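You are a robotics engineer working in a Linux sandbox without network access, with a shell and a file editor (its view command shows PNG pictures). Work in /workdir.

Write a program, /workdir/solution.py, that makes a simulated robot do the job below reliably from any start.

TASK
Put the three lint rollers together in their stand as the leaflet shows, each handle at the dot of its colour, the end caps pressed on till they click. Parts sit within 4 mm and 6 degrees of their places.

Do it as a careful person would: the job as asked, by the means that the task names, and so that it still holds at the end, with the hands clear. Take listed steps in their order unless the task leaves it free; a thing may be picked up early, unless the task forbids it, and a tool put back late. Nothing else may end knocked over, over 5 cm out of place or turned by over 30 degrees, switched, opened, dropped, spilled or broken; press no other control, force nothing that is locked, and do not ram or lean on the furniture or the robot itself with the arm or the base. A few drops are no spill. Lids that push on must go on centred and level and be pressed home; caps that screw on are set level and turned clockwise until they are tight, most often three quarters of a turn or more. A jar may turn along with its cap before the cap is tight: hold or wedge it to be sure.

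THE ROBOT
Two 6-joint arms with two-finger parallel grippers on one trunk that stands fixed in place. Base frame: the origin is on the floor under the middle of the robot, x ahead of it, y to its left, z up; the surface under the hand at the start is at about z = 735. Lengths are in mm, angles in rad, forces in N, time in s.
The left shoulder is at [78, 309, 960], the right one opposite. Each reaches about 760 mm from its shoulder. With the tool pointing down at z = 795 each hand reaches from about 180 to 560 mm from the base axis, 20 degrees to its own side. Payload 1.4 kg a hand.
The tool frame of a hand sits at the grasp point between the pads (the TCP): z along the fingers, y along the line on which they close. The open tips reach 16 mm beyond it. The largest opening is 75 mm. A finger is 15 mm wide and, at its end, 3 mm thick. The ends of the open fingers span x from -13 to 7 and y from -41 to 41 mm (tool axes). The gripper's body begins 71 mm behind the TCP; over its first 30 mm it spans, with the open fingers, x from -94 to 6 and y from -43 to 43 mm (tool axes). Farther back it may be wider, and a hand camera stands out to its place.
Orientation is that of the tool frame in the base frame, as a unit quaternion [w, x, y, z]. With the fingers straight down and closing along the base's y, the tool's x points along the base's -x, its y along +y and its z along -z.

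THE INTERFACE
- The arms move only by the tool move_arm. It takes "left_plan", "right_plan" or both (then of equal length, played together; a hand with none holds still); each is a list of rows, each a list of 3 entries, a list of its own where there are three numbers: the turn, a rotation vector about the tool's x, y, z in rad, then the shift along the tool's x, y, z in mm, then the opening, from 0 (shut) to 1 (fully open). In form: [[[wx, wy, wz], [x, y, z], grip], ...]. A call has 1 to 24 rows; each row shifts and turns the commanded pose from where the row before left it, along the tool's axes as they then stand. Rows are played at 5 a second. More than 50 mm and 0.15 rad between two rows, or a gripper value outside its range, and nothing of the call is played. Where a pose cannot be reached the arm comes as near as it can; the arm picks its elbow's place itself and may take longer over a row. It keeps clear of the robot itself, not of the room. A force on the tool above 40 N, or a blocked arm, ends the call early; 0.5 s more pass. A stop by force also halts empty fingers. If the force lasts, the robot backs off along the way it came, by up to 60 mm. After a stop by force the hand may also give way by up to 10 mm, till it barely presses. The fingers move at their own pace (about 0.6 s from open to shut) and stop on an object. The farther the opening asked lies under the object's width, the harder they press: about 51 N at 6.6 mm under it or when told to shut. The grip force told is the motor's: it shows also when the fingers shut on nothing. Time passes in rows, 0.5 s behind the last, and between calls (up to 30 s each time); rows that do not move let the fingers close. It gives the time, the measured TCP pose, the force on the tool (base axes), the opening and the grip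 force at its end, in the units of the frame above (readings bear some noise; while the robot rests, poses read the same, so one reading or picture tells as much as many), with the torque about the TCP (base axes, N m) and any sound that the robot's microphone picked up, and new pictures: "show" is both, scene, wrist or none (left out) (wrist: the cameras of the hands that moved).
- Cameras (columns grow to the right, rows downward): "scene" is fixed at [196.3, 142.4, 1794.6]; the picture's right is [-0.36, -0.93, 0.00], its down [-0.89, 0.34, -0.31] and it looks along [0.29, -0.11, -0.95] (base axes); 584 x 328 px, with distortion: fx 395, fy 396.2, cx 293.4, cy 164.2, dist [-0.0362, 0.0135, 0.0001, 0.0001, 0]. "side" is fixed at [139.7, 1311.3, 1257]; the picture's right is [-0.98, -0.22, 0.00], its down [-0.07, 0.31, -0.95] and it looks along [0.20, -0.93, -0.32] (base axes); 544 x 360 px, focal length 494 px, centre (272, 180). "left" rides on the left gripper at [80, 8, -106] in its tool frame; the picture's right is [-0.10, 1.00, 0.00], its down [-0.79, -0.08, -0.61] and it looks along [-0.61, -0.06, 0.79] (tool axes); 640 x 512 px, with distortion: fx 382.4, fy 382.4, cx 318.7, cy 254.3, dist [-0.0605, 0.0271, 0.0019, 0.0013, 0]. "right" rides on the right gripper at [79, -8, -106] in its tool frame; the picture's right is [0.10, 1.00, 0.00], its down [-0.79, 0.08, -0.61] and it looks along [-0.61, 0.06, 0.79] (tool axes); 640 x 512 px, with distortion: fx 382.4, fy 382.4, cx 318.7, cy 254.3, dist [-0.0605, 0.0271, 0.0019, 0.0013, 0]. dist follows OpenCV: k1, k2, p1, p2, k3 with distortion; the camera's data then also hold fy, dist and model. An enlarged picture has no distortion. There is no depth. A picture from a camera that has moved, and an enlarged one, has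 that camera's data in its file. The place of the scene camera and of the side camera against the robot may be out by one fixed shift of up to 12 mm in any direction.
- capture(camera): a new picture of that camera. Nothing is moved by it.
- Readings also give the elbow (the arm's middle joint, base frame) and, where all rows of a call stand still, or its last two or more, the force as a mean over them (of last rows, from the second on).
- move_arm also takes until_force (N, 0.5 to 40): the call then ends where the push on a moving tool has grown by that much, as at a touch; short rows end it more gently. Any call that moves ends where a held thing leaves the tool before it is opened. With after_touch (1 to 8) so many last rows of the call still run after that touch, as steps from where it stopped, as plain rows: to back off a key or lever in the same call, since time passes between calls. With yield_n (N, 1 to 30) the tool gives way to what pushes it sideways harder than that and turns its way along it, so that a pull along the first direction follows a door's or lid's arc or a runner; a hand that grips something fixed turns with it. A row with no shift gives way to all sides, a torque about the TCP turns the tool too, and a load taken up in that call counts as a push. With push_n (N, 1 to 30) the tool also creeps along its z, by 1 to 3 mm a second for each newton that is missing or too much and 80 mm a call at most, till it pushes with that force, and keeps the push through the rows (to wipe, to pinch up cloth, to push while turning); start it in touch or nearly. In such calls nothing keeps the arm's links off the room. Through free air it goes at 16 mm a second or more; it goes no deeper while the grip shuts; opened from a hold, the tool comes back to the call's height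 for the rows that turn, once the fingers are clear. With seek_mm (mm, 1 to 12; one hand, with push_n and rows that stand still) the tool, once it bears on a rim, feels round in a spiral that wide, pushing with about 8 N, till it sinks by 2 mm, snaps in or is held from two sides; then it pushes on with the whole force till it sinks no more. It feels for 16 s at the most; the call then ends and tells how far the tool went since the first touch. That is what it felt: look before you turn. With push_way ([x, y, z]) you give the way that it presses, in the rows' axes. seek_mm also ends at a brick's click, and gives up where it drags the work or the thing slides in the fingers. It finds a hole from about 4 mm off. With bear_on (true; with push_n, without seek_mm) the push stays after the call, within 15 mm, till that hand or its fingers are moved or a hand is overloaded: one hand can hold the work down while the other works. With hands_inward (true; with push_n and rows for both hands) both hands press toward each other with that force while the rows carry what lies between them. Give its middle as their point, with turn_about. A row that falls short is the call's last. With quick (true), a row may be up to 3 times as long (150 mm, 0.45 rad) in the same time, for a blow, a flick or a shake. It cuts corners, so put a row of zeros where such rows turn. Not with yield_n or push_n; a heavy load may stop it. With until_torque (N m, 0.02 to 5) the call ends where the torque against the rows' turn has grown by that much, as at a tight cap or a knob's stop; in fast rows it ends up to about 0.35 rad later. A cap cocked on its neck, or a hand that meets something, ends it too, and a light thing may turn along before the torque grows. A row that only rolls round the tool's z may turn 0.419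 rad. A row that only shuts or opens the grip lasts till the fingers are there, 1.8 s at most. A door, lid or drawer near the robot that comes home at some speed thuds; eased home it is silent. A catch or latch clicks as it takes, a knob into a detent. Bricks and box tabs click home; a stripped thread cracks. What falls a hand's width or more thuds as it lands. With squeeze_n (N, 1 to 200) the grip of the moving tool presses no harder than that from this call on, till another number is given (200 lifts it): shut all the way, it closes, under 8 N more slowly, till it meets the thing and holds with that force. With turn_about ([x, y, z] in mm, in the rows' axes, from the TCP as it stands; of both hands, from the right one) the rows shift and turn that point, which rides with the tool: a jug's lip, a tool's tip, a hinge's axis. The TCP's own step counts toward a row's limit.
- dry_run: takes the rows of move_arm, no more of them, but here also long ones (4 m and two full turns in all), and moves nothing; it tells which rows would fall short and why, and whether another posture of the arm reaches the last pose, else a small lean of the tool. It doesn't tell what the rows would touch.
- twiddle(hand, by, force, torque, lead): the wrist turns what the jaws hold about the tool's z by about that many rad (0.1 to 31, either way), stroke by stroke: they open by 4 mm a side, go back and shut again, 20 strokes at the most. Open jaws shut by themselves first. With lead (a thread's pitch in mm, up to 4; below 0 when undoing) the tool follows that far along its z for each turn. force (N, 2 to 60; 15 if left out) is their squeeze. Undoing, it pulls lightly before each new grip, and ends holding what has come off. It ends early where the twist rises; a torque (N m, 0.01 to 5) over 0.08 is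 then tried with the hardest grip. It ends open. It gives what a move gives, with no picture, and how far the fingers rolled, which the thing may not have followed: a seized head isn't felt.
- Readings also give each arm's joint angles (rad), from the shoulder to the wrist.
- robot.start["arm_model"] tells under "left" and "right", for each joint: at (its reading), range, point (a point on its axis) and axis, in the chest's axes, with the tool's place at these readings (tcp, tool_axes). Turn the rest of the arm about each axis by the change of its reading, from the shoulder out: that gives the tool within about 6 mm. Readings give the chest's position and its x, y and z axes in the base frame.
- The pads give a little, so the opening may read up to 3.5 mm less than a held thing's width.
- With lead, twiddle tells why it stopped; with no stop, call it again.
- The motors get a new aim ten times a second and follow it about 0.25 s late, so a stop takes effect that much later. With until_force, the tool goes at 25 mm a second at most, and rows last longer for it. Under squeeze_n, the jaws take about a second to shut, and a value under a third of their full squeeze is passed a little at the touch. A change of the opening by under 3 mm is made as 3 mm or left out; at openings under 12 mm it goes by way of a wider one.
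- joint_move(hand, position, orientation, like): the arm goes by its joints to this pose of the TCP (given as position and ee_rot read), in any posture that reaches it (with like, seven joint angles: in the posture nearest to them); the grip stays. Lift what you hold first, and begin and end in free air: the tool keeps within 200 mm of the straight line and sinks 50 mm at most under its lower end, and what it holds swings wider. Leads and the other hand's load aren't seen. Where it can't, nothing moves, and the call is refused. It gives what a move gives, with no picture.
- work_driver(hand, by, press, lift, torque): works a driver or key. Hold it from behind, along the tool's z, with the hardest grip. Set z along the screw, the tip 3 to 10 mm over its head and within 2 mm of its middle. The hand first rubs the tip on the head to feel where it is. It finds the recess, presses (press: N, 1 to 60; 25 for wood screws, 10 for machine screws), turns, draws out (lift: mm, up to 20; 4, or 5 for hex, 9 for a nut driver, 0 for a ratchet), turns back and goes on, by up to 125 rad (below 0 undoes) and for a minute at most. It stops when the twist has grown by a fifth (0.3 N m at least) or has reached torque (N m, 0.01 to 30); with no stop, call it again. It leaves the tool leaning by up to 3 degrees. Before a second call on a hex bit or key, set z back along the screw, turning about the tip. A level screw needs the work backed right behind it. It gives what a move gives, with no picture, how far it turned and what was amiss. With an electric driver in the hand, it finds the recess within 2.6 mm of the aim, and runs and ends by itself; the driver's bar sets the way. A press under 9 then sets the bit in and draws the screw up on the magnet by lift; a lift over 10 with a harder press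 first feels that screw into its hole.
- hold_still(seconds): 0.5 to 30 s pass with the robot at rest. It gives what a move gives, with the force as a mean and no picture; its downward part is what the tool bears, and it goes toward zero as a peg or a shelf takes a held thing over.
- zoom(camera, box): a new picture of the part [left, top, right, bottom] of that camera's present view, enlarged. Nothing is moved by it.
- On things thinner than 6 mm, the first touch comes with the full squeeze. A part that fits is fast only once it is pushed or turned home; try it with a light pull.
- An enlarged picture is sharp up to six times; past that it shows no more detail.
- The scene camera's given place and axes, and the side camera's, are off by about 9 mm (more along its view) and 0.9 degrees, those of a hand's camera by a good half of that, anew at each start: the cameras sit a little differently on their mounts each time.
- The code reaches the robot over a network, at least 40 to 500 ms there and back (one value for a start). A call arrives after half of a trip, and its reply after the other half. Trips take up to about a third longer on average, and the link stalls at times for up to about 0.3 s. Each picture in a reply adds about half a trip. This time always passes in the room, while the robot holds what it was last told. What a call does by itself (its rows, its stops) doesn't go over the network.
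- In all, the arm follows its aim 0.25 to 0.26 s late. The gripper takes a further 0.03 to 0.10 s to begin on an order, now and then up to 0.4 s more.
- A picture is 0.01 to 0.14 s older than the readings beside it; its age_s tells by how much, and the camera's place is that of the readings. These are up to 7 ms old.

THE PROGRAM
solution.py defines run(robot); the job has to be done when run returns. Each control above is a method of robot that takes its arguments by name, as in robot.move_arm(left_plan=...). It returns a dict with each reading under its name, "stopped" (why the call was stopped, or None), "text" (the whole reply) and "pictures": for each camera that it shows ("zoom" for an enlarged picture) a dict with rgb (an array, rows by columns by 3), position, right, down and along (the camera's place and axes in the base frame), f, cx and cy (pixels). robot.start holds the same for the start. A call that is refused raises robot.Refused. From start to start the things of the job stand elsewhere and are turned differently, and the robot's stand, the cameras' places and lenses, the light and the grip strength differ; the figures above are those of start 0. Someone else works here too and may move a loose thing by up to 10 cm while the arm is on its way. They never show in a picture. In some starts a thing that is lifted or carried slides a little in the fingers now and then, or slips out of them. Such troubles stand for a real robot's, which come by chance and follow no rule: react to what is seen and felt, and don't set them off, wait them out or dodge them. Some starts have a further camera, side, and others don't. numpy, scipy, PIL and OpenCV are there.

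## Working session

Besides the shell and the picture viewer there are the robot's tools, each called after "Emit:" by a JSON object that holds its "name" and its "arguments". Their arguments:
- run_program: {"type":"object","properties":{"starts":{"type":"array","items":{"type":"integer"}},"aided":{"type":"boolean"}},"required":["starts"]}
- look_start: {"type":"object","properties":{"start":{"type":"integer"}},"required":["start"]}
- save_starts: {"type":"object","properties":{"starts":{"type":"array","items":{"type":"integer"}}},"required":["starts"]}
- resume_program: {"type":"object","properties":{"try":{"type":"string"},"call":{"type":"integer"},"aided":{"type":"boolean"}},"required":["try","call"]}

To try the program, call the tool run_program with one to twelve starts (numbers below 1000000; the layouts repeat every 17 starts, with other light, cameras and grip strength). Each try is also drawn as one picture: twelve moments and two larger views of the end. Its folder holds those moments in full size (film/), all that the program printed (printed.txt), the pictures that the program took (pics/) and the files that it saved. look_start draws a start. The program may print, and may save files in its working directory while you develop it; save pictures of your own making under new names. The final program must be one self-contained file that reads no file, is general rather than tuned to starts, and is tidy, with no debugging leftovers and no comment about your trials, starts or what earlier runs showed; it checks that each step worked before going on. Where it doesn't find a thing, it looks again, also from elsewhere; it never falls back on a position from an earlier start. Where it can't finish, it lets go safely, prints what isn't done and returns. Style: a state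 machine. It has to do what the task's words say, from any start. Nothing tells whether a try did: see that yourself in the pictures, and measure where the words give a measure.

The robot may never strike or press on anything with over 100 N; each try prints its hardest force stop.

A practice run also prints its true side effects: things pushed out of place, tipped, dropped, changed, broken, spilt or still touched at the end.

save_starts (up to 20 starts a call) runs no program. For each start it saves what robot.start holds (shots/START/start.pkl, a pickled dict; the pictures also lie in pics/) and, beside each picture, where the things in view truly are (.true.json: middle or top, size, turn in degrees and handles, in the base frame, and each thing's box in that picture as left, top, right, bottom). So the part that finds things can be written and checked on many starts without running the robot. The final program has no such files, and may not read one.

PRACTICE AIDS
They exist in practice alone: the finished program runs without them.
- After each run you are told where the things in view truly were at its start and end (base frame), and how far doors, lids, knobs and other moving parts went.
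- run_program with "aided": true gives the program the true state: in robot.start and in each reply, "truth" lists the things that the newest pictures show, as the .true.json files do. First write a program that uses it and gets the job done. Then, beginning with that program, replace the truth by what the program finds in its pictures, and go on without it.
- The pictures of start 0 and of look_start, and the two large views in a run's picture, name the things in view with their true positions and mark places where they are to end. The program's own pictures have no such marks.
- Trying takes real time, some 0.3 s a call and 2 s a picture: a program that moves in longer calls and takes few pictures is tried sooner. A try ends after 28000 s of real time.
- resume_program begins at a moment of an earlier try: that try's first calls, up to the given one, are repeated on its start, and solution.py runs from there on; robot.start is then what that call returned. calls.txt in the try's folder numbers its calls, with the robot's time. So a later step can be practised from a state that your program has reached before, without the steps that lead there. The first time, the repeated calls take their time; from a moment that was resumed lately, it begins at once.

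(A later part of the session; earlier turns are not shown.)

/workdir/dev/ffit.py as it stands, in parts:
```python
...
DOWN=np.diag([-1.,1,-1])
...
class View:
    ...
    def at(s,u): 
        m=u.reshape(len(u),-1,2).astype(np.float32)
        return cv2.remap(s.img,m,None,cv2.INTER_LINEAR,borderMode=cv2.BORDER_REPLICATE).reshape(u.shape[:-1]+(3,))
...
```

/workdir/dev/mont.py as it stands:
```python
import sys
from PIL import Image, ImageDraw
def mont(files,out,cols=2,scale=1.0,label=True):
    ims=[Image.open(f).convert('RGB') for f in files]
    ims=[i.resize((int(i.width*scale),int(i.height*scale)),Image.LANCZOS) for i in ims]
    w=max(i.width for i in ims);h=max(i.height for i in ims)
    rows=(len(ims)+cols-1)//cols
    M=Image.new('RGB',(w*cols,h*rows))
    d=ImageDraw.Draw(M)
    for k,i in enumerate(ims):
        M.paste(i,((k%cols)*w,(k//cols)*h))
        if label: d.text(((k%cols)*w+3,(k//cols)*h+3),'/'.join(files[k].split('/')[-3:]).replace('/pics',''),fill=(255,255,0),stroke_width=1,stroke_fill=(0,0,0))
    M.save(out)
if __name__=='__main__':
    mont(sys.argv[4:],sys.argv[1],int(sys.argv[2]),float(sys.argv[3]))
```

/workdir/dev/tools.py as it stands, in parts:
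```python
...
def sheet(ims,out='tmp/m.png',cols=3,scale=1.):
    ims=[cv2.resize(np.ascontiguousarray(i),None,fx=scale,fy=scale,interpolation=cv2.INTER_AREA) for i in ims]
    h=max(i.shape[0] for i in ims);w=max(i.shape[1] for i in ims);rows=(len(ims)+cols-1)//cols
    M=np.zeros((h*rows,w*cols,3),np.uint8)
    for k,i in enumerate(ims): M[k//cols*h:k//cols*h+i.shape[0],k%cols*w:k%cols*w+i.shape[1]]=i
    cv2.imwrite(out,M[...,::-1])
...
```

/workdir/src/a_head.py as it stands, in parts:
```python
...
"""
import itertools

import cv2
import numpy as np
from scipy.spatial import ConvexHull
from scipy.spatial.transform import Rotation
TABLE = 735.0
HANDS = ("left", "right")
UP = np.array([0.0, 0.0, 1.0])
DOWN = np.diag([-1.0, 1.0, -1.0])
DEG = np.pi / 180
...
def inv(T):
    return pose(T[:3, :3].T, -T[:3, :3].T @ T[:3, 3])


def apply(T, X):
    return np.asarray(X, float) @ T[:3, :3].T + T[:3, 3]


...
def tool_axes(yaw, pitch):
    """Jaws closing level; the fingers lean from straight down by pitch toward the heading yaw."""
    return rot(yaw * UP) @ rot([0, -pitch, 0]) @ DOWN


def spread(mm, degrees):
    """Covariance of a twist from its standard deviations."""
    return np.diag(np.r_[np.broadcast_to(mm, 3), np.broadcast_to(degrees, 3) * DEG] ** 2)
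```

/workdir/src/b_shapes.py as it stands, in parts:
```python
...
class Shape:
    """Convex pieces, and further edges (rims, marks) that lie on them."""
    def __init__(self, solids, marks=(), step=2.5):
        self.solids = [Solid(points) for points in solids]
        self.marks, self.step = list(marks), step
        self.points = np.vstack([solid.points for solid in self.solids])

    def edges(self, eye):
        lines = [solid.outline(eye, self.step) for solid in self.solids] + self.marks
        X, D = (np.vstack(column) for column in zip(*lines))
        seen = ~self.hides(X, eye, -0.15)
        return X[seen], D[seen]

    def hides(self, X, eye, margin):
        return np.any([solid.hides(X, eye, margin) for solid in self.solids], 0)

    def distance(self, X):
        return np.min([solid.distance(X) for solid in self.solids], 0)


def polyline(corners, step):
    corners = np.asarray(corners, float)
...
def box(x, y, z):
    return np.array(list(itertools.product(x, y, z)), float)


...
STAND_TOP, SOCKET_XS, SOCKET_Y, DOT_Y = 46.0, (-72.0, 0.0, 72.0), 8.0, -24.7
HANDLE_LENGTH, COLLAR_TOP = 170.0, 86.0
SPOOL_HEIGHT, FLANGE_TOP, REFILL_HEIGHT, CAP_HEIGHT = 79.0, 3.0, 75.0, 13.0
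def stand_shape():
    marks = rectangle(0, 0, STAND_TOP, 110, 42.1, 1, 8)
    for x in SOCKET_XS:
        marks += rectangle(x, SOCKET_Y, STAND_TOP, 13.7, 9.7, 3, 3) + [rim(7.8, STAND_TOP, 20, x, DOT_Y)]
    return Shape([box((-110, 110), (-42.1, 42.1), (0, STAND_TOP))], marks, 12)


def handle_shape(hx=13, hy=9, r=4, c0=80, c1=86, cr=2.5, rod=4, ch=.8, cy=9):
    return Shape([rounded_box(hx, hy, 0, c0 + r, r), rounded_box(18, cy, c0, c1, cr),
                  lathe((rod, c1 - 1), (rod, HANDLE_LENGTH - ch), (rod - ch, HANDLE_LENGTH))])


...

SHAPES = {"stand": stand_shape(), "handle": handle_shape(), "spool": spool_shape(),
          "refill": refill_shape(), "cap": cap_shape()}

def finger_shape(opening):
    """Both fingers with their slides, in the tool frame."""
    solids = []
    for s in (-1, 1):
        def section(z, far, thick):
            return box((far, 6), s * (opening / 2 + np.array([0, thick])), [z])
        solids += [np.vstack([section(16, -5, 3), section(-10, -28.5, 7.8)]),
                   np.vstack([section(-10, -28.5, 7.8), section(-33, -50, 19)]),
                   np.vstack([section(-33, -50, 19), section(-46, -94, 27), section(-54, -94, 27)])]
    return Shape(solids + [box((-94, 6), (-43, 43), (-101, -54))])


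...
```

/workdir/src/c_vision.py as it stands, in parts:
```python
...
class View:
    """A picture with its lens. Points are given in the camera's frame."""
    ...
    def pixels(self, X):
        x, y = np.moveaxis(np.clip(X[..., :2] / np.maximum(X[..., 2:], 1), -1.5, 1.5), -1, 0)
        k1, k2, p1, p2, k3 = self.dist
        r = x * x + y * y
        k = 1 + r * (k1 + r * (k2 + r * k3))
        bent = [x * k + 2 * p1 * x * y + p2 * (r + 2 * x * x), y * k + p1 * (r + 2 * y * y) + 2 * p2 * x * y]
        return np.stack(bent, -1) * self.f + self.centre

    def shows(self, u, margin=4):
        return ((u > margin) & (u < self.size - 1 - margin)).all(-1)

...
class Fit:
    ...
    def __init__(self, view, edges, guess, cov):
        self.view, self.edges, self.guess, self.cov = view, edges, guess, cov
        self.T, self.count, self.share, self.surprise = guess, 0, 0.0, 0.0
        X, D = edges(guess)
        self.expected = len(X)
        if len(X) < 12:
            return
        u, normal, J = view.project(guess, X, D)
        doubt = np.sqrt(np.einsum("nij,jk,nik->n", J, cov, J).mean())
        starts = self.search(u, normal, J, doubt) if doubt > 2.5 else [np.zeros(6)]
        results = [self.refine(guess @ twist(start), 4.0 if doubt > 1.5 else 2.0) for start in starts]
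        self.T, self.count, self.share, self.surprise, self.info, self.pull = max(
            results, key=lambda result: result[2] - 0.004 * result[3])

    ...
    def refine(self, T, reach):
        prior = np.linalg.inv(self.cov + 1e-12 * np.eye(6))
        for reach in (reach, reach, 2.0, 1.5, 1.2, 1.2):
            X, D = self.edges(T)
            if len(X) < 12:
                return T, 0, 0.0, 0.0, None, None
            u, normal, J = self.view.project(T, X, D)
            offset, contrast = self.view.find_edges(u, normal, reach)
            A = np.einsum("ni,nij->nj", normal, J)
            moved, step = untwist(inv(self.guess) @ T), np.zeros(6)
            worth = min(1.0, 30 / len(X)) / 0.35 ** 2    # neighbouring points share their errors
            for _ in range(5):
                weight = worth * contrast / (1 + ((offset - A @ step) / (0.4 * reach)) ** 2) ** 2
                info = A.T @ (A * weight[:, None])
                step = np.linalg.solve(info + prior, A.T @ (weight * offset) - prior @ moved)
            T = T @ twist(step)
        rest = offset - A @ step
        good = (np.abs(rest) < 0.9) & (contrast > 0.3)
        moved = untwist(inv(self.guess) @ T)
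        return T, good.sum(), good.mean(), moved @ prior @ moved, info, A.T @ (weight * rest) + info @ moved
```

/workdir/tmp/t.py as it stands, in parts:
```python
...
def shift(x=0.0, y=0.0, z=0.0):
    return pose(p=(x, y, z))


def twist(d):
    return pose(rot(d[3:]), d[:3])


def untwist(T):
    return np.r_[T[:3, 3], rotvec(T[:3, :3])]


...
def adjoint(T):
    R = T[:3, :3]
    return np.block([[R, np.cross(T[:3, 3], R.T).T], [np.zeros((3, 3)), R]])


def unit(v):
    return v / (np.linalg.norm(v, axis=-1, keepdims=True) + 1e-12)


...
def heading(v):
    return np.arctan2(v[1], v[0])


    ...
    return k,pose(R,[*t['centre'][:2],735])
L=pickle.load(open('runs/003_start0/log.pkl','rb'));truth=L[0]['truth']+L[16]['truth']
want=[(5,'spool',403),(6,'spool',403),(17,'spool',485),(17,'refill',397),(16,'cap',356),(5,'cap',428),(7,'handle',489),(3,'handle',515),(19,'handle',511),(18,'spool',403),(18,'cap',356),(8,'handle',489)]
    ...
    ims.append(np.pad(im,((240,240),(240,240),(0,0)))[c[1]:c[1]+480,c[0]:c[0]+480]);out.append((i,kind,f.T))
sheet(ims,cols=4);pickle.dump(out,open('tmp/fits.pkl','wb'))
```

```bash
cd /workdir; cat > dev/lib.py <<'E'
exec(''.join(open('/workdir/src/'+f).read() for f in ['a_head.py','b_shapes.py','c_vision.py'])+open('/workdir/dev/tools.py').read())
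E
cat > tmp/t2.py <<'E'
exec(open('dev/lib.py').read())
L=pickle.load(open('runs/003_start0/log.pkl','rb'))
F=pickle.load(open('tmp/fits.pkl','rb'))
ims=[]
# rectify handle pictures onto the plane y=0 of the handle
for i,k,T in F:
    if k!='handle': continue
    v=View(L[i]['pic']);print(i,L[i]['cam'],v.f,inv(T)[:3,3])
    zz,xx=np.meshgrid(np.arange(-10,185,.125),np.arange(-25,25,.125))
    X=np.stack([xx,0*xx,zz],-1);u=v.pixels(apply(T,X)).astype(np.float32)
    im=cv2.remap(v.rgb,u,None,cv2.INTER_CUBIC)
    for z in range(0,181,10): cv2.line(im,(int((z+10)*8),0),(int((z+10)*8),20),(0,255,0),1);cv2.putText(im,str(z),(int((z+10)*8),35),0,.5,(0,255,0))
    for x in range(-20,21,5): cv2.line(im,(0,int((x+25)*8)),(20,int((x+25)*8)),(0,255,0),1)
    ims.append(im)
sheet(ims,cols=1,scale=.8)
E
python3 tmp/t2.py
```

```text
7 left [382.4 382.4] [ -20.42 -205.37   16.51]
3 left [382.4 382.4] [ 102.22 -315.87 -118.27]
19 side [1978.2 1978.2] [-867.4  -509.1  -232.13]
8 left [749.8 749.8] [ -19.33 -209.     21.94]
```

View /workdir/tmp/m.png

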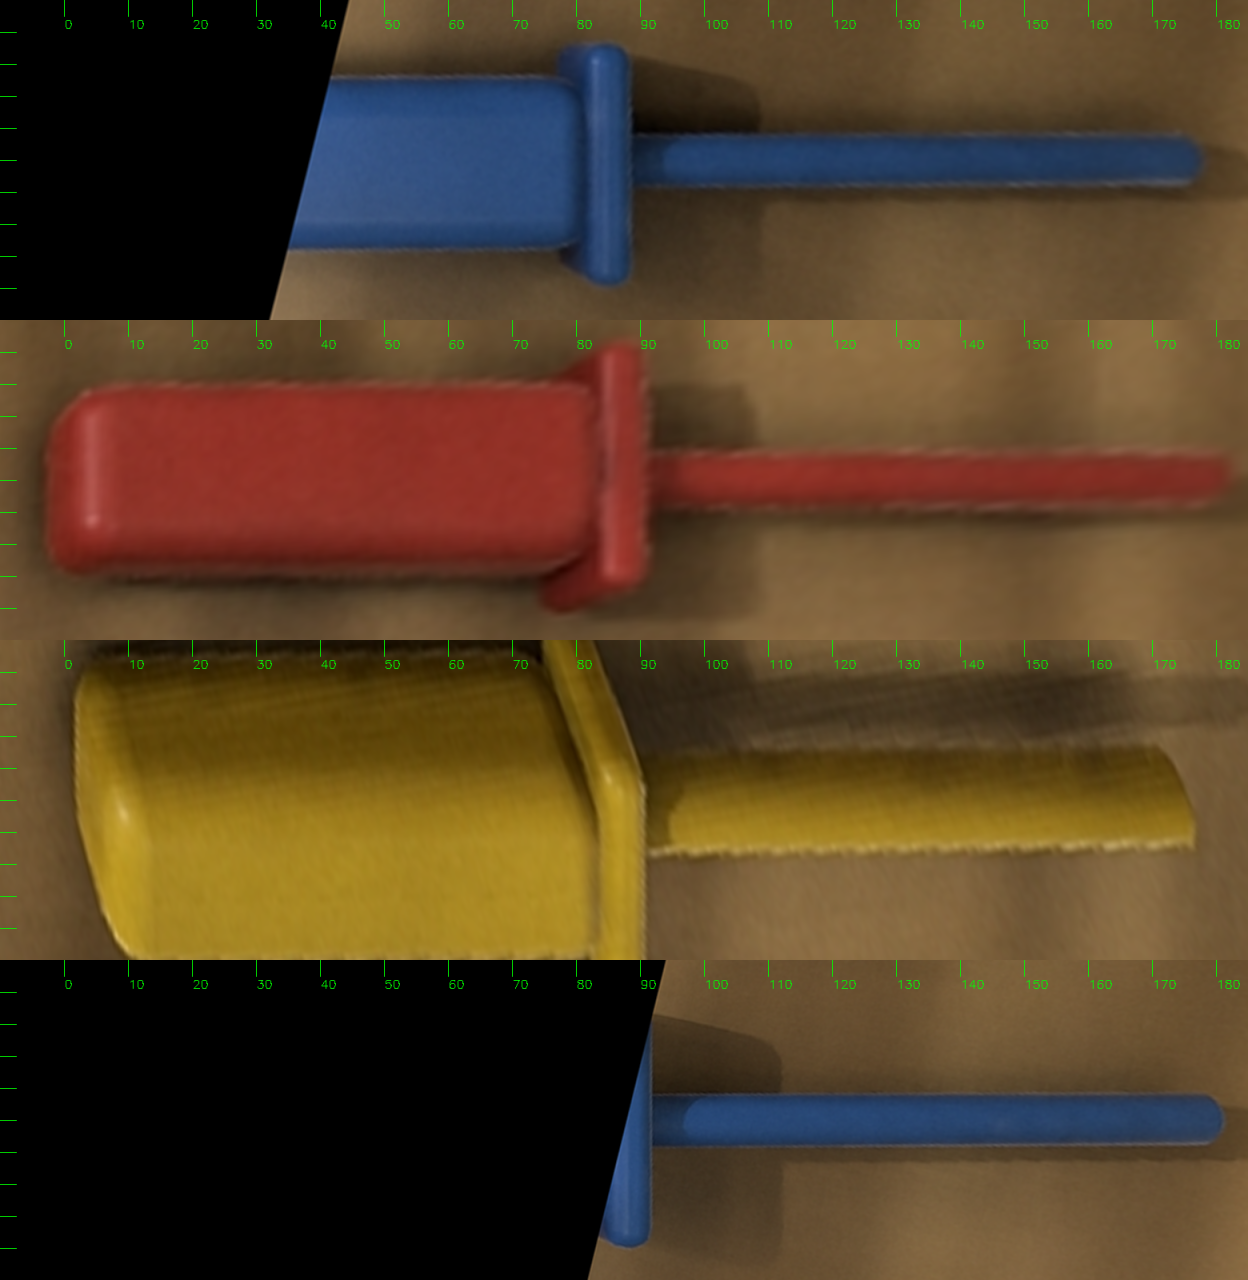

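```bash
cd /workdir; sed -n 110,178p dev/kfit.py; python3 - <<'E'
import pickle
L=pickle.load(open('runs/003_start0/log.pkl','rb'))
p=L[7]['pic'];print({k:v for k,v in p.items() if k!='rgb'});print({k:v for k,v in L[7]['state'].items() if k not in('truth','text')})
s=pickle.load(open('shots/3/start.pkl','rb'));print({k:v for k,v in s['pictures']['scene'].items() if k!='rgb'})
E
```

```text
        E+=[seg([-a,k*b,46],[a,k*b,46],7),seg([k*a,-b,46],[k*a,b,46],5)]
    for x in(-s,0,s):
        E.append(ring([x,dy,46],dr))
        for k in(-1,1):
            E+=[seg([x-sa+3,sy+k*sb,46],[x+sa-3,sy+k*sb,46],3),seg([x+k*sa,sy-sb+3,46],[x+k*sa,sy+sb-3,46],3)]
    return cat(E)
def measure(v,T,X,D,half,sig):
    Xc=app(T,X);u=v.px(Xc);t=v.px(Xc+.2*D@T[:3,:3].T)-u;t/=np.linalg.norm(t,axis=1,keepdims=True)+1e-9
    n=np.stack([t[:,1],-t[:,0]],-1);S=v.profile(u,n,half);d=np.arange(-half,half+1.)
    pk=np.zeros_like(S,bool);pk[:,1:-1]=(S[:,1:-1]>=S[:,:-2])&(S[:,1:-1]>S[:,2:])
    sc=pk*np.minimum(S,15+.2*S)*np.exp(-.5*(d/sig)**2);k=np.clip(sc.argmax(1),1,2*half-1);i=np.arange(len(k))
    a,b,c=S[i,k-1],S[i,k],S[i,k+1];off=d[k]+np.clip(.5*(a-c)/np.minimum(a-2*b+c,-1e-6),-.5,.5)
    w=np.clip((b-1.5)/5,0,1)*(sc.max(1)>0)*v.inside(u)*v.inside(u+n*off[:,None])
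    return u+n*off[:,None],n,w
def shift_search(v,T,X,D,R=60):
    Xc=app(T,X);u=v.px(Xc);t=v.px(Xc+.2*D@T[:3,:3].T)-u;t/=np.linalg.norm(t,axis=1,keepdims=True)+1e-9
    g=cv2.GaussianBlur(v.img,(0,0),1.5);gx=cv2.Sobel(g,-1,1,0)/8;gy=cv2.Sobel(g,-1,0,1)/8
    b=np.round(np.arctan2(t[:,0],-t[:,1])/np.pi*8).astype(int)%8;acc=np.zeros((2*R+1,2*R+1))
    ok=v.inside(u)
    for k in range(8):
        a=k*np.pi/8;m=np.linalg.norm(gx*np.cos(a)+gy*np.sin(a),axis=-1)-np.linalg.norm(-gx*np.sin(a)+gy*np.cos(a),axis=-1)
        m=np.pad(cv2.GaussianBlur(np.clip(m,0,6),(0,0),2),R)
        for x,y in np.round(u[ok&(b==k)]).astype(int): acc+=m[y:y+2*R+1,x:x+2*R+1]
    y,x=np.unravel_index(acc.argmax(),acc.shape);return np.array([x-R,y-R])
def draw(v,T,X,im=None,col=(0,255,0)):
    im=v.rgb.copy() if im is None else im
    for p in v.px(app(T,X)): cv2.circle(im,(int(p[0]*8),int(p[1]*8)),8,col,-1,cv2.LINE_AA,3)
    return im
from scipy.optimize import least_squares
def grav(K,q):
    p,R,P,A=K.fk(q,True);g=np.array([0,0,-9.81e-3])
    C=[(P[1]+P[2])/2,(P[2]+P[3])/2,(P[3]+P[4])/2,p-44*R[:,0]-110*R[:,2]];m=[1.47,.98,.85,.7];own=[1,2,3,5]
    return np.array([sum(np.cross(c-P[j],mm*g)@A[j] for c,mm,o in zip(C,m,own) if o>=j) for j in range(6)])
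def run(O,h,use):
    K=KIN[h];O=[o for o in O if o['h']==h and o['tag']=='cal' and o['fr']>.7]
    for o in O:
        o['qq']=K.ik(o['tcp'][:3,3],o['tcp'][:3,:3]);o['g']=grav(K,o['qq']);o['s']=np.sign(o['qb']-o['qa'])
    M=np.mean([inv(o['tcp'])@o['Tn'] for o in O],0);M[:3,:3]=Rot.from_matrix(M[:3,:3]).as_matrix()
    G={'off':[.05]*6,'mount':[4]*3+[.01]*3,'stand':[.4,.4,.01,1e-5,1e-5,.006],'grav':[1e-6,.005,.005,.02,.02,.02],'back':[.005]*6,'gain':[.02]*6,'base':[4]*3+[.01]*3,'gsign':[1e-6]*3+[.01]*3,'sin':[.02]*12,'len':[2]*4}
    def un(x):
        P={};i=0
        for k,s in G.items():
            if k in use: P[k]=x[i:i+len(s)]*s;i+=len(s)
            else: P[k]=np.zeros(len(s))
        return P
    def res(x):
        P=un(x);out=[];S=pose(p=[480,150,781]);B=pose(p=K.base)
        for o in O:
            q=o['qq'];q=q+P['off']+P['grav']*o['g']+P['back']*o['s']+P['gain']*(q-K.q0)+P['gsign']*np.tanh(o['g']/.05)+P['sin'][:6]*np.sin(2*q)+P['sin'][6:]*np.cos(2*q)
            p,R,J,A=K.fk(q,True);p=p+P['len'][0]*(J[2]-J[1])/264+P['len'][1]*(J[3]-J[2])/252+P['len'][2]*(J[4]-J[3])/74
            T=B@tw(P['base'])@inv(B)@pose(R,p)@M@tw(P['mount'])
            d=inv(T@pose(p=[0,-70,250]))@S@tw(P['stand'])@inv(S)@o['Tc']@pose(p=[0,-70,250])
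            out.append(np.r_[d[:3,3],np.degrees(lg(d[:3,:3]))])
        return np.array(out)
    n=sum(len(G[k]) for k in use)
    x=np.zeros(n);W=np.array([.4,.4,.4,.2,.2,.2])
    for it in range(3):
        r0=(res(x)/W).ravel();J=np.array([((res(x+1e-3*e)/W).ravel()-r0)/1e-3 for e in np.eye(n)]).T;d=np.zeros(n);w=np.ones(len(r0))
        for k in range(8):
            d=np.linalg.solve(J.T@(J*w[:,None])+np.eye(n),-J.T@(w*r0)-x);w=1/np.sqrt(1+((r0+J@d)/2)**2)
        x=x+d
    r=res(x);print(h,len(O),use[3:],'rms',np.sqrt((r**2).mean(0)),'mad',1.48*np.median(np.abs(r),0))
    return un(x),r
if __name__=='__main__':
  for name in('004_start2','004_start25'):
    O=pickle.load(open(f'tmp/cal_{name}.pkl','rb'));b=['off','mount','stand']
    for use in([],['grav'],['back'],['gain'],['base'],['grav','back'],['grav','back','gain','gsign','base','sin','len']):
        P,_=run(O,'left',b+use)
        if len(use)>1: print('   ',{k:(np.round(np.degrees(P[k]),2) if k not in('mount','stand','base') else np.round(P[k]*[1,1,1,57,57,57],2)).tolist() for k in b+use})
{'position': array([408.5, 335.5, 957.9]), 'right': array([0.0952, 0.9955, 0.0025]), 'down': array([ 0.7819, -0.0763,  0.6186]), 'along': array([ 0.616 , -0.057 , -0.7857]), 'f': 382.4, 'cx': 318.7, 'cy': 254.3, 'fy': 382.4, 'dist': array([-0.0605,  0.0271,  0.0019,  0.0013,  0.    ]), 'model': 'radial', 'age_s': 0.033}
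{'stopped': None, 'time': 10.7, 'left_position': [488.8, 328.1, 853.4], 'left_ee_rot': [0.004, -0.001, 1.0, 0.001], 'left_wrist_force': [-4.9, -0.9, 0.4], 'left_wrist_torque': [0.0, -0.04, 0.02], 'left_opening': 74.5, 'left_grip_force': 0.0, 'left_joint angles': [-0.059, 0.871, 0.0, 1.082, 1.18, 1.573, -0.056], 'left_elbow': [282.0, 313.1, 1130.0], 'right_position': [339.0, -204.2, 969.2], 'right_ee_rot': [0.005, 0.0, 1.0, 0.007], 'right_wrist_force': [-0.3, -0.1, 0.3], 'right_wrist_torque': [0.01, 0.02, 0.0], 'right_opening': 75.0, 'right_grip_force': 0.2, 'right_joint angles': [0.283, 0.234, 0.0, 1.604, 1.288, 1.56, 0.283], 'right_elbow': [138.0, -277.1, 1216.9], "left joints allow a turn about the tool's z of": [1.92, -2.094], 'chest position': [0.1, 0.0, 960.3], 'chest axes': [[1.0, 0.0, 0.0], [0.0, 1.0, 0.0], [0.0, 0.0, 1.0]]}
{'position': array([ 436.2,  130.2, 1795. ]), 'right': array([-4.0e-04,  1.0e+00,  8.4e-03]), 'down': array([ 9.993e-01,  7.000e-04, -3.700e-02]), 'along': array([-0.037 ,  0.0084, -0.9993]), 'f': 421.8, 'cx': 293.4, 'cy': 164.2, 'fy': 423.1, 'dist': array([-0.0362,  0.0135,  0.0001,  0.0001,  0.    ]), 'model': 'radial', 'age_s': 0.038}
```

```bash
cd /workdir; python3 - <<'E'
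import json,glob,collections
for s in range(17):
    seen={}
    for f in glob.glob(f'shots/{s}/pics/*.true.json'):
        j=json.load(open(f))
        for t in j['things']: seen[(t['name'],tuple(t['centre']))]=t
    if s==0: print(j.keys(),list(seen.values())[0], collections.Counter(k[0] for k in seen))
    print(s,[(t['name'][7:12],t['centre'][:2],t['yaw']) for t in seen.values() if 'stand' in t['name'] or 'leaf' in t['name']])
E
python3 dev/mont.py tmp/m.png 4 0.8 shots/{1,3,4,5,6,7,8,9,10,11,12,13,14,15,16,2}/pics/*scene.png
```

```text
dict_keys(['time_s', 'things']) {'name': 'roller stand', 'centre': [540.0, 132.0, 758.0], 'size': [220.0, 84.0, 46.0], 'yaw': 100.0, 'tilt': 0, 'foot_top_z': [735.0, 781.0], 'box': [-4, 237, 160, 338]} Counter({'roller spool': 3, 'sticky refill': 3, 'roller end cap': 3, 'pot lid': 2, 'roller stand': 1, 'red roller handle': 1, 'yellow roller handle': 1, 'blue roller handle': 1, 'bottle cap': 1})
0 [('stand', [540.0, 132.0], 100.0)]
1 [('stand', [373.0, 239.0], 107.0)]
2 [('stand', [557.0, 119.0], -89.0)]
3 [('stand', [485.0, 210.0], -90.0)]
4 [('stand', [460.0, 251.0], 43.0)]
5 [('stand', [399.0, 223.0], -90.0)]
6 [('stand', [465.0, 294.0], -79.0)]
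7 [('stand', [557.0, 195.0], -82.0)]
8 [('stand', [480.0, 133.0], -96.0)]
9 [('stand', [443.0, 200.0], -114.0)]
10 [('stand', [503.0, 205.0], -73.0)]
11 [('stand', [394.0, 169.0], -86.0)]
12 [('stand', [411.0, 230.0], -101.0)]
13 [('stand', [393.0, 241.0], -81.0)]
14 [('stand', [393.0, 132.0], -91.0)]
15 [('stand', [479.0, 189.0], -127.0)]
16 [('stand', [351.0, 170.0], 85.0), ('ller ', [591.0, 160.0], -90.0)]
```

View /workdir/tmp/m.png

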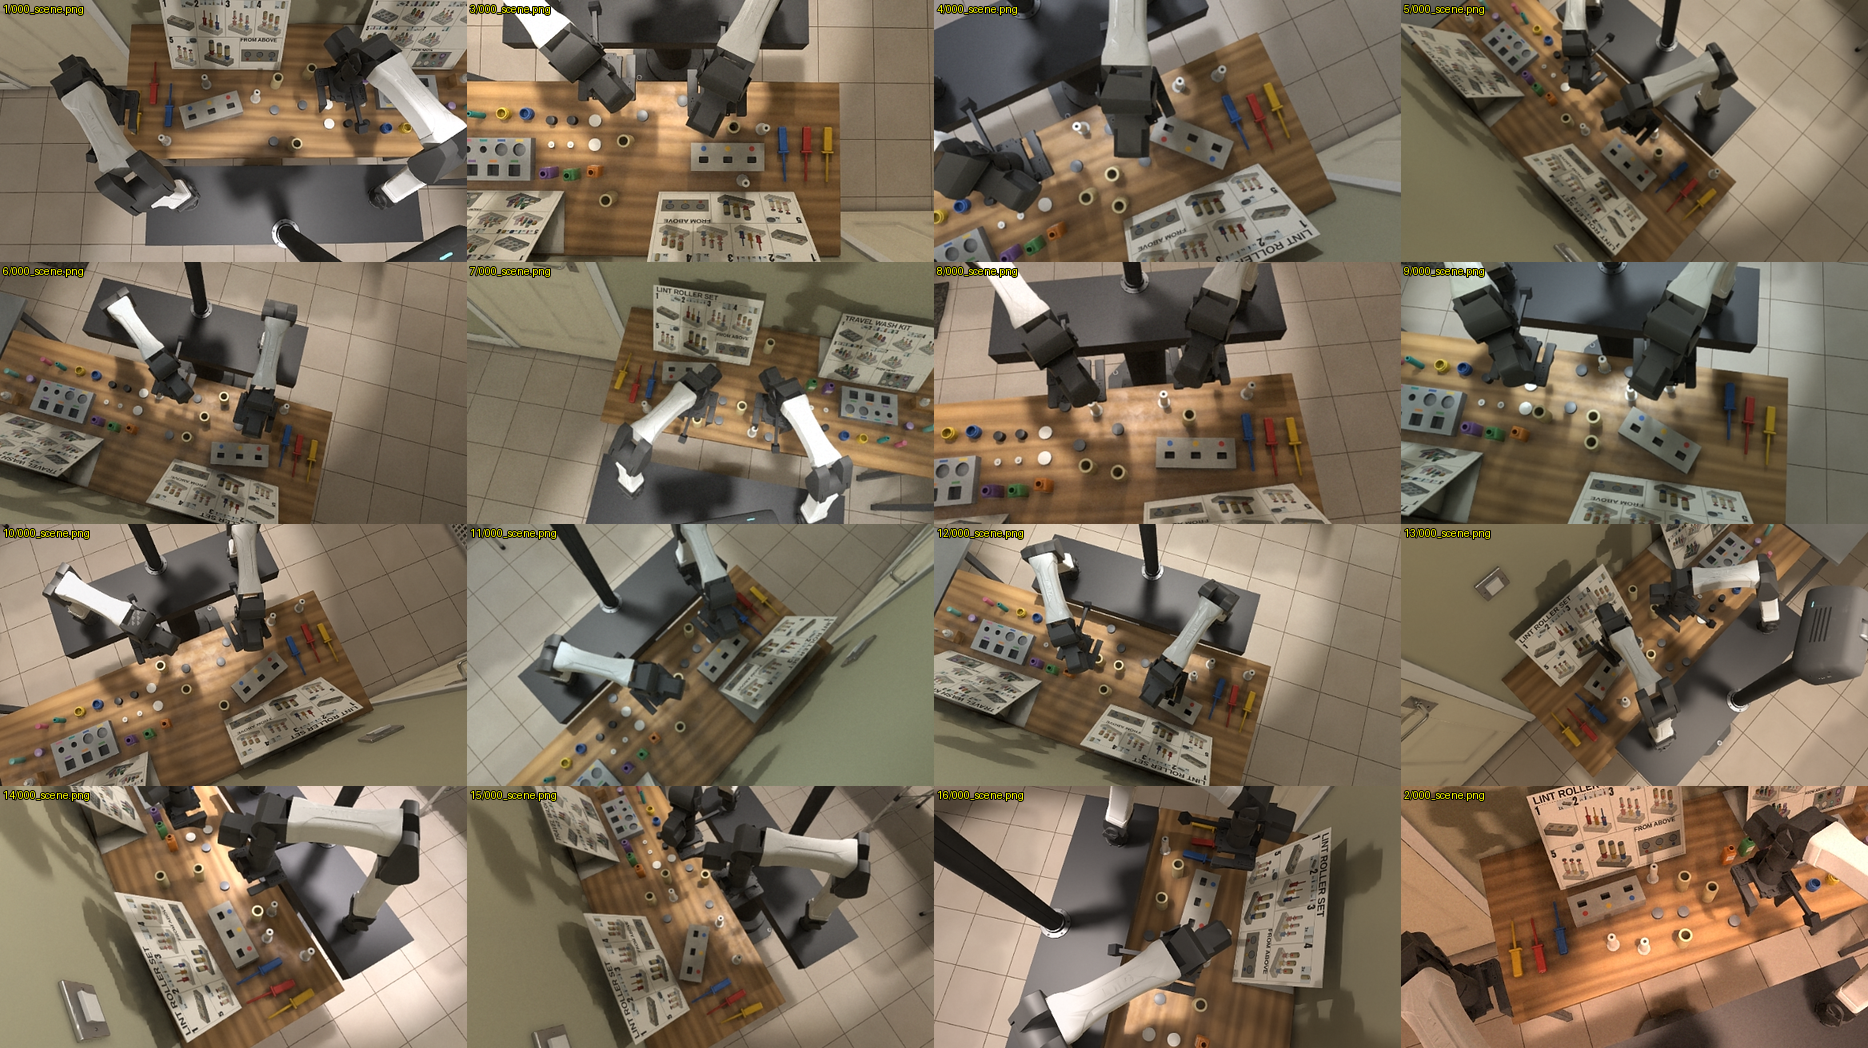

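```bash
cd /workdir; python3 - <<'E'
import pickle
L=pickle.load(open('runs/003_start0/log.pkl','rb'))
for i in (7,8,16,17):
    p=L[i]['pic'];print(L[i]['cam'],p['rgb'].shape,{k:v for k,v in p.items() if k!='rgb'})
s=pickle.load(open('shots/0/start.pkl','rb'));print({k:v for k,v in s['pictures']['scene'].items() if k!='rgb'})
E
grep -n zoom runs/003_start0/calls.txt | cut -c1-200 | sed -n '1,14p'
cat > src/d_model.py <<'E'


# ---------------------------------------------------------------- the model of the scene

class Frame:
    """A pose against a parent frame. Its error is a twist in the filter's state."""

    def __init__(self, T, parent=None):
        self.T, self.parent, self.J, self.at = T, parent, np.eye(6), None

    @property
    def pose(self):
        return self.parent.pose @ self.T if self.parent else self.T

    def correct(self, d):
        self.T = self.T @ twist(d)


class Filter:
    """An iterated Kalman filter over a tree of frames."""

    def __init__(self):
        self.frames, self.P = [], np.zeros((0, 0))

    def add(self, frame, cov):
        frame.at = slice(len(self.P), len(self.P) + len(cov))
        self.frames.append(frame)
        self.P = block_diag(self.P, cov)
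        return frame

    def loosen(self, at, cov):
        self.P[at, at] += cov

    def forget(self, at, cov):
        self.P[at], self.P[:, at] = 0, 0
        self.loosen(at, cov)

    def jacobian(self, frame):
        J, below = np.zeros((6, len(self.P))), np.eye(4)
        while frame:
            J[:, frame.at] = adjoint(inv(below)) @ frame.J
            below, frame = frame.T @ below, frame.parent
        return J

    def between(self, a, b):
        """The pose of b in a, and how it changes with the state."""
        T = inv(a.pose) @ b.pose
        return T, self.jacobian(b) - adjoint(inv(T)) @ self.jacobian(a)

    def doubt(self, a, b):
        H = self.between(a, b)[1]
        return H @ self.P @ H.T

    def attach(self, frame, parent):
        frame.T, H = self.between(parent, frame)
        frame.parent = parent
        self.P[frame.at] = H @ self.P
        self.P[:, frame.at] = self.P @ H.T

    def observe(self, a, b, T, info, slope=np.zeros(6)):
        """Takes in that b lies at T in a, with this information matrix."""
        done = np.zeros(len(self.P))
        for _ in range(3):
            guess, H = self.between(a, b)
            PH = self.P @ H.T
            gain = PH @ np.linalg.inv(np.eye(6) + info @ H @ PH)
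            step = gain @ (slope - info @ (untwist(inv(T) @ guess) - H @ done)) - done
            for frame in self.frames:
                frame.correct(step[frame.at])
            done += step
        self.P -= gain @ info @ PH.T
        self.P = (self.P + self.P.T) / 2


class Arm(Frame):
    """The tool's frame. The joints: base yaw, shoulder, elbow, wrist pitch, wrist yaw, roll."""

    LOW = np.array([-2.58, -1.535, 0.4, -1.535, 0.035, -2.059])
    HIGH = np.array([3.02, 2.059, 3.054, 1.535, 3.106, 2.059])
    REST = np.array([0, 0, 90, 90, 90, 0]) * DEG
    AXES = np.eye(3)[[2, 1, 1, 1, 0, 2]]
    LINKS = np.array([(20, 0, 0), (0, 0, 264), (245, 0, 60), (0, 0, -74), (0, 0, 0), (-44, 0, -166.3)])
    # Errors of each joint: jitter, offset, gain, backlash and sag; then of each link's length.
    ERRORS = np.r_[np.array([[0.04] * 6, [2, 2, 2, 3.5, 3, 3.5], [0.6] * 6, [0.12] * 6, [0.5] * 6]).ravel() * DEG,
                   [1.0] * 6]

    def __init__(self, name, side):
        self.mount = shift(60, 300 * side, 960)
        super().__init__(np.eye(4), Frame(self.mount))
        self.name, self.side, self.signs = name, side, np.array([-side, 1, 1, 1, side, side], float)
        self.errors, self.play, self.q = np.zeros(36), np.zeros(6), None
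        self.leads = {1: np.zeros(6), -1: np.zeros(6)}
        self.aim = self.camera = self.held = None
        self.grip, self.opening = 1.0, OPEN

    def chain(self, q, stretch=np.zeros(6)):
        """The frames of the six joints and the tool, against the arm's base."""
        frames, T = [], np.eye(4)
        for axis, angle, link, extra in zip(self.AXES, (q - self.REST) * self.signs, self.LINKS, stretch):
            frames.append(T @ pose(rot(axis * angle)))
            T = frames[-1] @ shift(*(link + extra * unit(link)))
        return np.array(frames), T @ pose(DOWN)

    def nominal(self, q):
        return self.mount @ self.chain(q)[1]

    def inverse(self, T):
        """The joint angles that read as the pose T, or None."""
        wrist = apply(inv(self.mount) @ T, (-44, 0, -166.3))
        yaw = heading(wrist)
        R = rot(-yaw * UP) @ T[:3, :3]
        lean = np.arctan2(-R[0, 2], -R[2, 2])
        x, z = np.hypot(*wrist[:2]) + 74 * np.sin(lean) - 20, wrist[2] + 74 * np.cos(lean)
        fore = np.hypot(245, 60)
        cosine = (x * x + z * z - 264 ** 2 - fore ** 2) / (2 * 264 * fore)
        if abs(cosine) >= 1:
            return None
        bend = np.arccos(cosine)
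        shoulder = np.arctan2(x, z) - np.arctan2(fore * np.sin(bend), 264 + fore * cosine)
        elbow = bend + np.arctan2(60, 245) - np.pi / 2
        R = rot([0, -lean, 0]) @ R @ DOWN
        angles = (yaw, shoulder, elbow, lean - shoulder - elbow,
                  np.arctan2(-R[1, 2], R[2, 2]), np.arctan2(-R[0, 1], R[0, 0]))
        return self.REST + self.signs * angles

    def actual(self, q):
        """Where the tool truly is against the base at these readings, and how that changes with the errors."""
        frames, T = self.chain(q)
        axes = np.einsum("nij,nj->ni", frames[:, :3, :3], self.AXES) * self.signs[:, None]
        sag = np.cross(axes, T[:3, 3] - frames[:, :3, 3])[:, 2] / 400
        causes = np.hstack([np.diag(cause) for cause in (np.ones(6), np.ones(6), q - self.REST, self.play, sag)])
        frames, T = self.chain(q + causes @ self.errors[:30], self.errors[30:])
        axes = np.einsum("nij,nj->ni", frames[:, :3, :3], self.AXES) * self.signs[:, None]
        turns = np.hstack([np.cross(frames[:, :3, 3], axes), axes]).T
        stretches = np.hstack([np.einsum("nij,nj->ni", frames[:, :3, :3], unit(self.LINKS)), np.zeros((6, 3))]).T
        return T, adjoint(inv(T)) @ np.hstack([turns @ causes, stretches])

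    def at_joints(self, q):
        return self.parent.T @ self.actual(q)[0]

    def solve(self, T, rounds=3):
        """The readings at which the tool truly has the pose T, or None."""
        q = self.inverse(self.nominal(self.q) @ inv(self.pose) @ T if rounds else T)
        q = self.inverse(T) if q is None else q
        for _ in range(rounds):
            if q is not None:
                q = self.inverse(self.nominal(q) @ inv(self.at_joints(q)) @ T)
        return q

    def margin(self, q):
        return -1.0 if q is None else min((q - self.LOW).min(), (self.HIGH - q).min())

    def correct(self, d):
        self.errors += d
        self.T, self.J = self.actual(self.q)


class Part(Frame):
    def __init__(self, kind, T, parent):
        super().__init__(T, parent)
        self.kind, self.shape = kind, SHAPES[kind]
        self.colour, self.lost, self.placed = None, False, False
E
```

```text
left (512, 640, 3) {'position': array([408.5, 335.5, 957.9]), 'right': array([0.0952, 0.9955, 0.0025]), 'down': array([ 0.7819, -0.0763,  0.6186]), 'along': array([ 0.616 , -0.057 , -0.7857]), 'f': 382.4, 'cx': 318.7, 'cy': 254.3, 'fy': 382.4, 'dist': array([-0.0605,  0.0271,  0.0019,  0.0013,  0.    ]), 'model': 'radial', 'age_s': 0.033}
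left (512, 640, 3) {'position': array([408.5, 335.7, 958. ]), 'right': array([0.0946, 0.9956, 0.0027]), 'down': array([ 0.7816, -0.076 ,  0.6191]), 'along': array([ 0.6166, -0.0565, -0.7853]), 'f': 749.8, 'cx': 317.9, 'cy': 309.7, 'age_s': 0.043}
right (512, 640, 3) {'position': array([316.8, -59.3, 961.4]), 'right': array([-0.1032,  0.9946,  0.0088]), 'down': array([0.7835, 0.0758, 0.6168]), 'along': array([ 0.6128,  0.0705, -0.7871]), 'f': 382.4, 'cx': 318.7, 'cy': 254.3, 'fy': 382.4, 'dist': array([-0.0605,  0.0271,  0.0019,  0.0013,  0.    ]), 'model': 'radial', 'age_s': 0.031}
right (512, 640, 3) {'position': array([316.8, -59.2, 961.4]), 'right': array([-0.1034,  0.9946,  0.0093]), 'down': array([0.783 , 0.0756, 0.6174]), 'along': array([ 0.6134,  0.0711, -0.7866]), 'f': 749.8, 'cx': 317.9, 'cy': 309.7, 'age_s': 0.051}
{'position': array([ 196.3,  142.4, 1794.6]), 'right': array([-0.3585, -0.9335,  0.    ]), 'down': array([-0.8861,  0.3402, -0.3149]), 'along': array([ 0.2939, -0.1129, -0.9491]), 'f': 395.0, 'cx': 293.4, 'cy': 164.2, 'fy': 396.2, 'dist': array([-0.0362,  0.0135,  0.0001,  0.0001,  0.    ]), 'model': 'radial', 'age_s': 0.107}
3:3 1.8 s zoom
4:4 1.9 s zoom
12:12 9.5 s zoom
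15:15 10.9 s zoom
18:18 12.9 s zoom
21:21 15.1 s zoom
24:24 17.1 s zoom
27:27 23.6 s zoom
31:31 29.0 s zoom
32:32 29.1 s zoom
33:33 29.2 s zoom
```

```bash
cd /workdir; python3 - <<'E'
import re
s=open('src/a_head.py').read()
s=s.replace("import itertools\n","import functools\nimport itertools\n").replace("from scipy.spatial import ConvexHull","from scipy.linalg import block_diag\nfrom scipy.spatial import ConvexHull")
s=s.replace('HANDS = ("left", "right")\n','OPEN = 75.0\n')
open('src/a_head.py','w').write(s)
s=open('src/c_vision.py').read()
s=s.replace("self.info, self.pull = max(","self.info, self.slope = max(").replace("A.T @ (weight * rest) + info @ moved","A.T @ (weight * rest)")
open('src/c_vision.py','w').write(s)
s=open('src/b_shapes.py').read()
s=s.replace('''        self.points = np.vstack([solid.points for solid in self.solids])
''','''        self.points = np.vstack([solid.points for solid in self.solids])
        self.centre = (self.points.min(0) + self.points.max(0)) / 2

    @functools.cached_property
    def cloud(self):
        """Points spread over the surface."""
        gap = max(5.0, self.step)
        clouds = []
        for solid in self.solids:
            spans = zip(solid.points.min(0), solid.points.max(0))
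            grid = box(*(np.linspace(low, high, 2 + int((high - low) / gap)) for low, high in spans))
            depth = grid @ solid.planes[:, :3].T + solid.planes[:, 3]
            near = np.abs(depth.max(1)) < gap / 2
            clouds.append((grid - solid.planes[depth.argmax(1), :3] * depth.max(1)[:, None])[near])
        return np.vstack(clouds)
''')
s=s.replace('''SHAPES = {"stand": stand_shape(), ''','''def leaflet_shape():
    return Shape([np.vstack([box((-96.5, 96.5), (-210, 210), [0]), box([96.5], (-210, 210), [265])])], step=12)


SHAPES = {"stand": stand_shape(), "leaflet": leaflet_shape(), ''')
s=s.replace('''def finger_shape(opening):
    """Both fingers with their slides, in the tool frame."""''','''@functools.lru_cache(None)
def hand_shape(opening):
    """Both fingers with their slides, the rack, the wrist and last the camera, in the tool frame."""''')
s=s.replace('''box((-94, 6), (-43, 43), (-101, -54))])''','''box((-94, 6), (-43, 43), (-101, -54)), box((-94, 6), (-50, 50), (-210, -101)),
                           box((6, 98), (-24, 24), (-126, -88))])''')
s=s.replace("HANDLE_LENGTH, COLLAR_TOP = 170.0, 86.0","HANDLE_LENGTH, COLLAR_TOP = 170.0, 84.0").replace("c0=80, c1=86","c0=78, c1=84")
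open('src/b_shapes.py','w').write(s)
E
cat > src/e_rig.py <<'E'


# ---------------------------------------------------------------- moving and looking

def camera_pose(picture):
    U, _, V = np.linalg.svd(np.column_stack([picture["right"], picture["down"], picture["along"]]))
    return pose(U @ V, picture["position"])


class Rig:
    """The robot, with all that is known about it and about the things on the table."""

    def __init__(self, robot):
        self.robot, self.filter, self.parts = robot, Filter(), []
        self.world = self.filter.add(Frame(np.eye(4)), np.zeros((6, 6)))
        self.scene = self.filter.add(Frame(camera_pose(robot.start["pictures"]["scene"])), spread(10, 1))
        self.arms = [Arm("left", 1), Arm("right", -1)]
        for arm in self.arms:
            self.filter.add(arm.parent, spread(8, 0.6))
            self.filter.add(arm, np.diag(Arm.ERRORS ** 2))
        self.read(robot.start)
        for arm in self.arms:
            arm.aim = arm.nominal(arm.q)
            mount = inv(arm.aim) @ camera_pose(robot.start["pictures"][arm.name])
            arm.camera = self.filter.add(Frame(mount, arm), spread(4, 0.7))

    def read(self, reply):
        for arm in self.arms:
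            q = np.delete(reply[arm.name + "_joint angles"], 2)
            place = arm.nominal(q)[:3, 3]
            J = np.array([arm.nominal(q + d)[:3, 3] - place for d in 3e-4 * np.eye(6)]).T
            q += 3e-4 * J.T @ np.linalg.solve(J @ J.T + 0.1 ** 2 * np.eye(3), reply[arm.name + "_position"] - place)
            if arm.q is not None and np.abs(q - arm.q).max() > 1.5e-3:
                moved = np.abs(q - arm.q)
                arm.play = np.clip(arm.play + (q - arm.q) / 3e-3, -1, 1)
                self.filter.forget(slice(arm.at.start, arm.at.start + 6), np.diag(Arm.ERRORS[:6] ** 2))
                self.filter.loosen(slice(arm.at.start + 6, arm.at.start + 12), np.diag(moved) * (0.1 * DEG) ** 2)
            arm.q, arm.opening = q, reply[arm.name + "_opening"]
            arm.force = np.array(reply[arm.name + "_wrist_force"])
            arm.correct(0)
        return reply

    # ---- moving

    def play(self, arm, poses, **options):
        """Commands these poses, one a row. Tells why that was stopped, if it was."""
        for first in range(0, len(poses), 24):
            rows = []
            for T in poses[first:first + 24]:
                step, arm.aim = untwist(inv(arm.aim) @ T), T
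                rows.append([step[3:].tolist(), step[:3].tolist(), arm.grip])
            stopped = self.read(self.robot.move_arm(**{arm.name + "_plan": rows}, **options))["stopped"]
            if stopped:
                arm.aim, arm.in_step = arm.nominal(arm.q), False
                return stopped
        return None

    def follow(self, arm, path, step=40.0, rest=1, **options):
        """Commands these joint angles in turn, in rows of at most step mm."""
        poses, start = [], arm.inverse(arm.aim)
        start = arm.q if start is None else start
        for goal in path:
            for count in itertools.count(1 + int(np.abs(goal - start).max() / 0.14)):
                leg = [arm.nominal(q) for q in np.linspace(start, goal, count + 1)]
                rows = np.array([untwist(inv(a) @ b) for a, b in zip(leg, leg[1:])])
                if (np.linalg.norm(rows.reshape(-1, 2, 3), axis=2) < (step, step * 0.0032)).all():
                    break
            poses += leg[1:]
            start = goal
        return self.play(arm, poses + poses[-1:] * rest, **options)

    def jump(self, arm, q):
        """Goes to these joint angles by an absolute command, which also tells the commanded pose anew."""
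        T = arm.nominal(q)
        x, y, z, w = Rotation.from_matrix(T[:3, :3]).as_quat()
        self.read(self.robot.joint_move(hand=arm.name, position=T[:3, 3].tolist(), orientation=[w, x, y, z],
                                        like=np.insert(q, 2, 0).tolist()))
        arm.aim, arm.in_step = T, True

    def set_opening(self, arm, opening, rows=3, **options):
        arm.grip = float(np.clip(opening / OPEN, 0, 1))
        return self.play(arm, [arm.aim] * rows, **options)

    # ---- looking

    def capture(self, arm):
        return View(self.robot.capture(camera=arm.name)["pictures"][arm.name])

    def overview(self, points):
        """One sharp picture from above of all around these points, pieced together from enlargements."""
        plain = View(self.robot.start["pictures"]["scene"])
        u = plain.pixels(apply(inv(self.scene.pose), points))
        u = u[plain.shows(u, 0)]
        scale = np.linalg.norm(self.scene.pose[:3, 3] - points.mean(0)) * 1.5 / plain.f[0]
        tile = plain.size / scale
        corner = np.clip(u.min(0) - 10, 0, plain.size - tile)
        cells = np.unique(((u - corner) // (tile - 6)).astype(int), axis=0)
        f, centre = plain.f[0] * scale, (plain.centre - corner) * scale
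        size = tuple(int(n) for n in (cells.max(0) + 1) * (tile - 6) * scale + 30)
        canvas = np.zeros((size[1], size[0], 3), np.uint8)
        for cell in cells:
            low = np.clip(corner + cell * (tile - 6), 0, plain.size - tile - 1e-3)
            piece = self.robot.zoom(camera="scene", box=np.r_[low, low + tile].tolist())["pictures"]["zoom"]
            k = f / piece["f"]
            M = np.array([[k, 0, centre[0] - k * piece["cx"]], [0, k, centre[1] - k * piece["cy"]]])
            cv2.warpAffine(piece["rgb"], M, size, canvas, cv2.INTER_CUBIC, cv2.BORDER_TRANSPARENT)
        return View({"rgb": canvas, "f": f, "cx": centre[0], "cy": centre[1]})
E
cat > dev/build.py <<'E'
import sys,glob,os
os.chdir('/workdir')
s=''.join(open(f).read() for f in sorted(glob.glob('src/*.py')))
for f in sys.argv[1:]: s+='\n\n'+open(f).read()
compile(s,'solution.py','exec')
open('solution.py','w').write(s);print(len(s.splitlines()),'lines')
E
cat > dev/x1.py <<'E'
import pickle
np.set_printoptions(precision=2,suppress=True,linewidth=200)
def run(robot):
    r=Rig(robot);out=open('dev.txt','w')
    for a in r.arms:
        q=a.inverse(pose(tool_axes(a.side*65*DEG,0),a.mount[:3,3]+[250*np.cos(65*DEG),a.side*250*np.sin(65*DEG),45]))
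        r.jump(a,q);print(a.name,'jump',np.degrees(a.q-q),file=out)
        r.follow(a,[q+.03,q]);print(a.name,'back',np.degrees(a.q-q),file=out)
        r.follow(a,[q-.03,q]);print(a.name,'forth',np.degrees(a.q-q),file=out)
    v=r.overview(box(np.arange(160,790,20),np.arange(-330,650,20),(735,815)))
    pics={a.name:robot.capture(camera=a.name)['pictures'][a.name] for a in r.arms}
    pics['scene']=robot.capture(camera='scene')['pictures']['scene']
    cv2.imwrite('over.png',v.rgb[...,::-1])
    pickle.dump(dict(f=v.f[0],cx=v.centre[0],cy=v.centre[1],T=r.scene.pose,pics=pics),open('over.pkl','wb'))
    out.close()
E
python3 dev/build.py dev/x1.py
```

```text
691 lines
```

Emit:
{"name": "run_program", "arguments": {"starts": [0], "aided": true}}

```text
start 0: the program ran to its end; ended at 10 s after 21 calls; force stops 0; side effects: none; picture: runs/006_start0/film.png
truly, at the start (base frame, mm): roller stand middle [540.0, 132.0, 758.0], turned 100.0 degrees; red roller handle middle [515.0, 408.0, 744.0], turned -90.0 degrees; roller spool middle [437.0, 156.0, 774.0], turned 160.0 degrees; sticky refill middle [397.0, -49.0, 772.0], turned -113.0 degrees; yellow roller handle middle [511.0, 469.0, 744.0], turned -86.0 degrees; roller spool middle [403.0, 247.0, 774.0], turned 26.0 degrees; sticky refill middle [356.0, -175.0, 772.0], turned -139.0 degrees; blue roller handle middle [489.0, 329.0, 744.0], turned -80.0 degrees; roller spool middle [485.0, -71.0, 774.0], turned 125.0 degrees; sticky refill middle [651.0, -181.0, 772.0], turned 52.0 degrees; roller end cap middle [428.0, 74.0, 741.0], turned -88.0 degrees; roller end cap middle [356.0, 47.0, 741.0], turned 1.0 degrees; roller end cap middle [562.0, -148.0, 741.0], turned 170.0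 degrees; pot lid middle [425.0, -250.0, 740.0], turned -90.0 degrees; bottle cap middle [425.0, -320.0, 747.0], turned -90.0 degrees; pot lid middle [500.0, -250.0, 740.0], turned -90.0 degrees
truly, at the end (base frame, mm): roller stand middle [540.0, 132.0, 758.0], turned 100.0 degrees; red roller handle middle [515.0, 408.0, 744.0], turned -90.0 degrees; roller spool middle [437.0, 156.0, 774.0], turned 160.0 degrees; sticky refill middle [397.0, -49.0, 772.0], turned -113.0 degrees; yellow roller handle middle [511.0, 469.0, 744.0], turned -86.0 degrees; roller spool middle [403.0, 247.0, 774.0], turned 26.0 degrees; sticky refill middle [356.0, -175.0, 772.0], turned -139.0 degrees; blue roller handle middle [489.0, 329.0, 744.0], turned -80.0 degrees; roller spool middle [485.0, -71.0, 774.0], turned 125.0 degrees; sticky refill middle [651.0, -181.0, 772.0], turned 52.0 degrees; roller end cap middle [428.0, 74.0, 741.0], turned -88.0 degrees; roller end cap middle [356.0, 47.0, 741.0], turned 1.0 degrees; roller end cap middle [562.0, -148.0, 741.0], turned 170.0 degrees; toothbrush handle middle [410.0, -610.0, 770.0], turned -90.0 degrees; night cream pot middle [405.0, -463.0, 750.0], turned -90.0 degrees; lip balm middle [405.0, -680.0, 766.0], turned -90.0 degrees
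```

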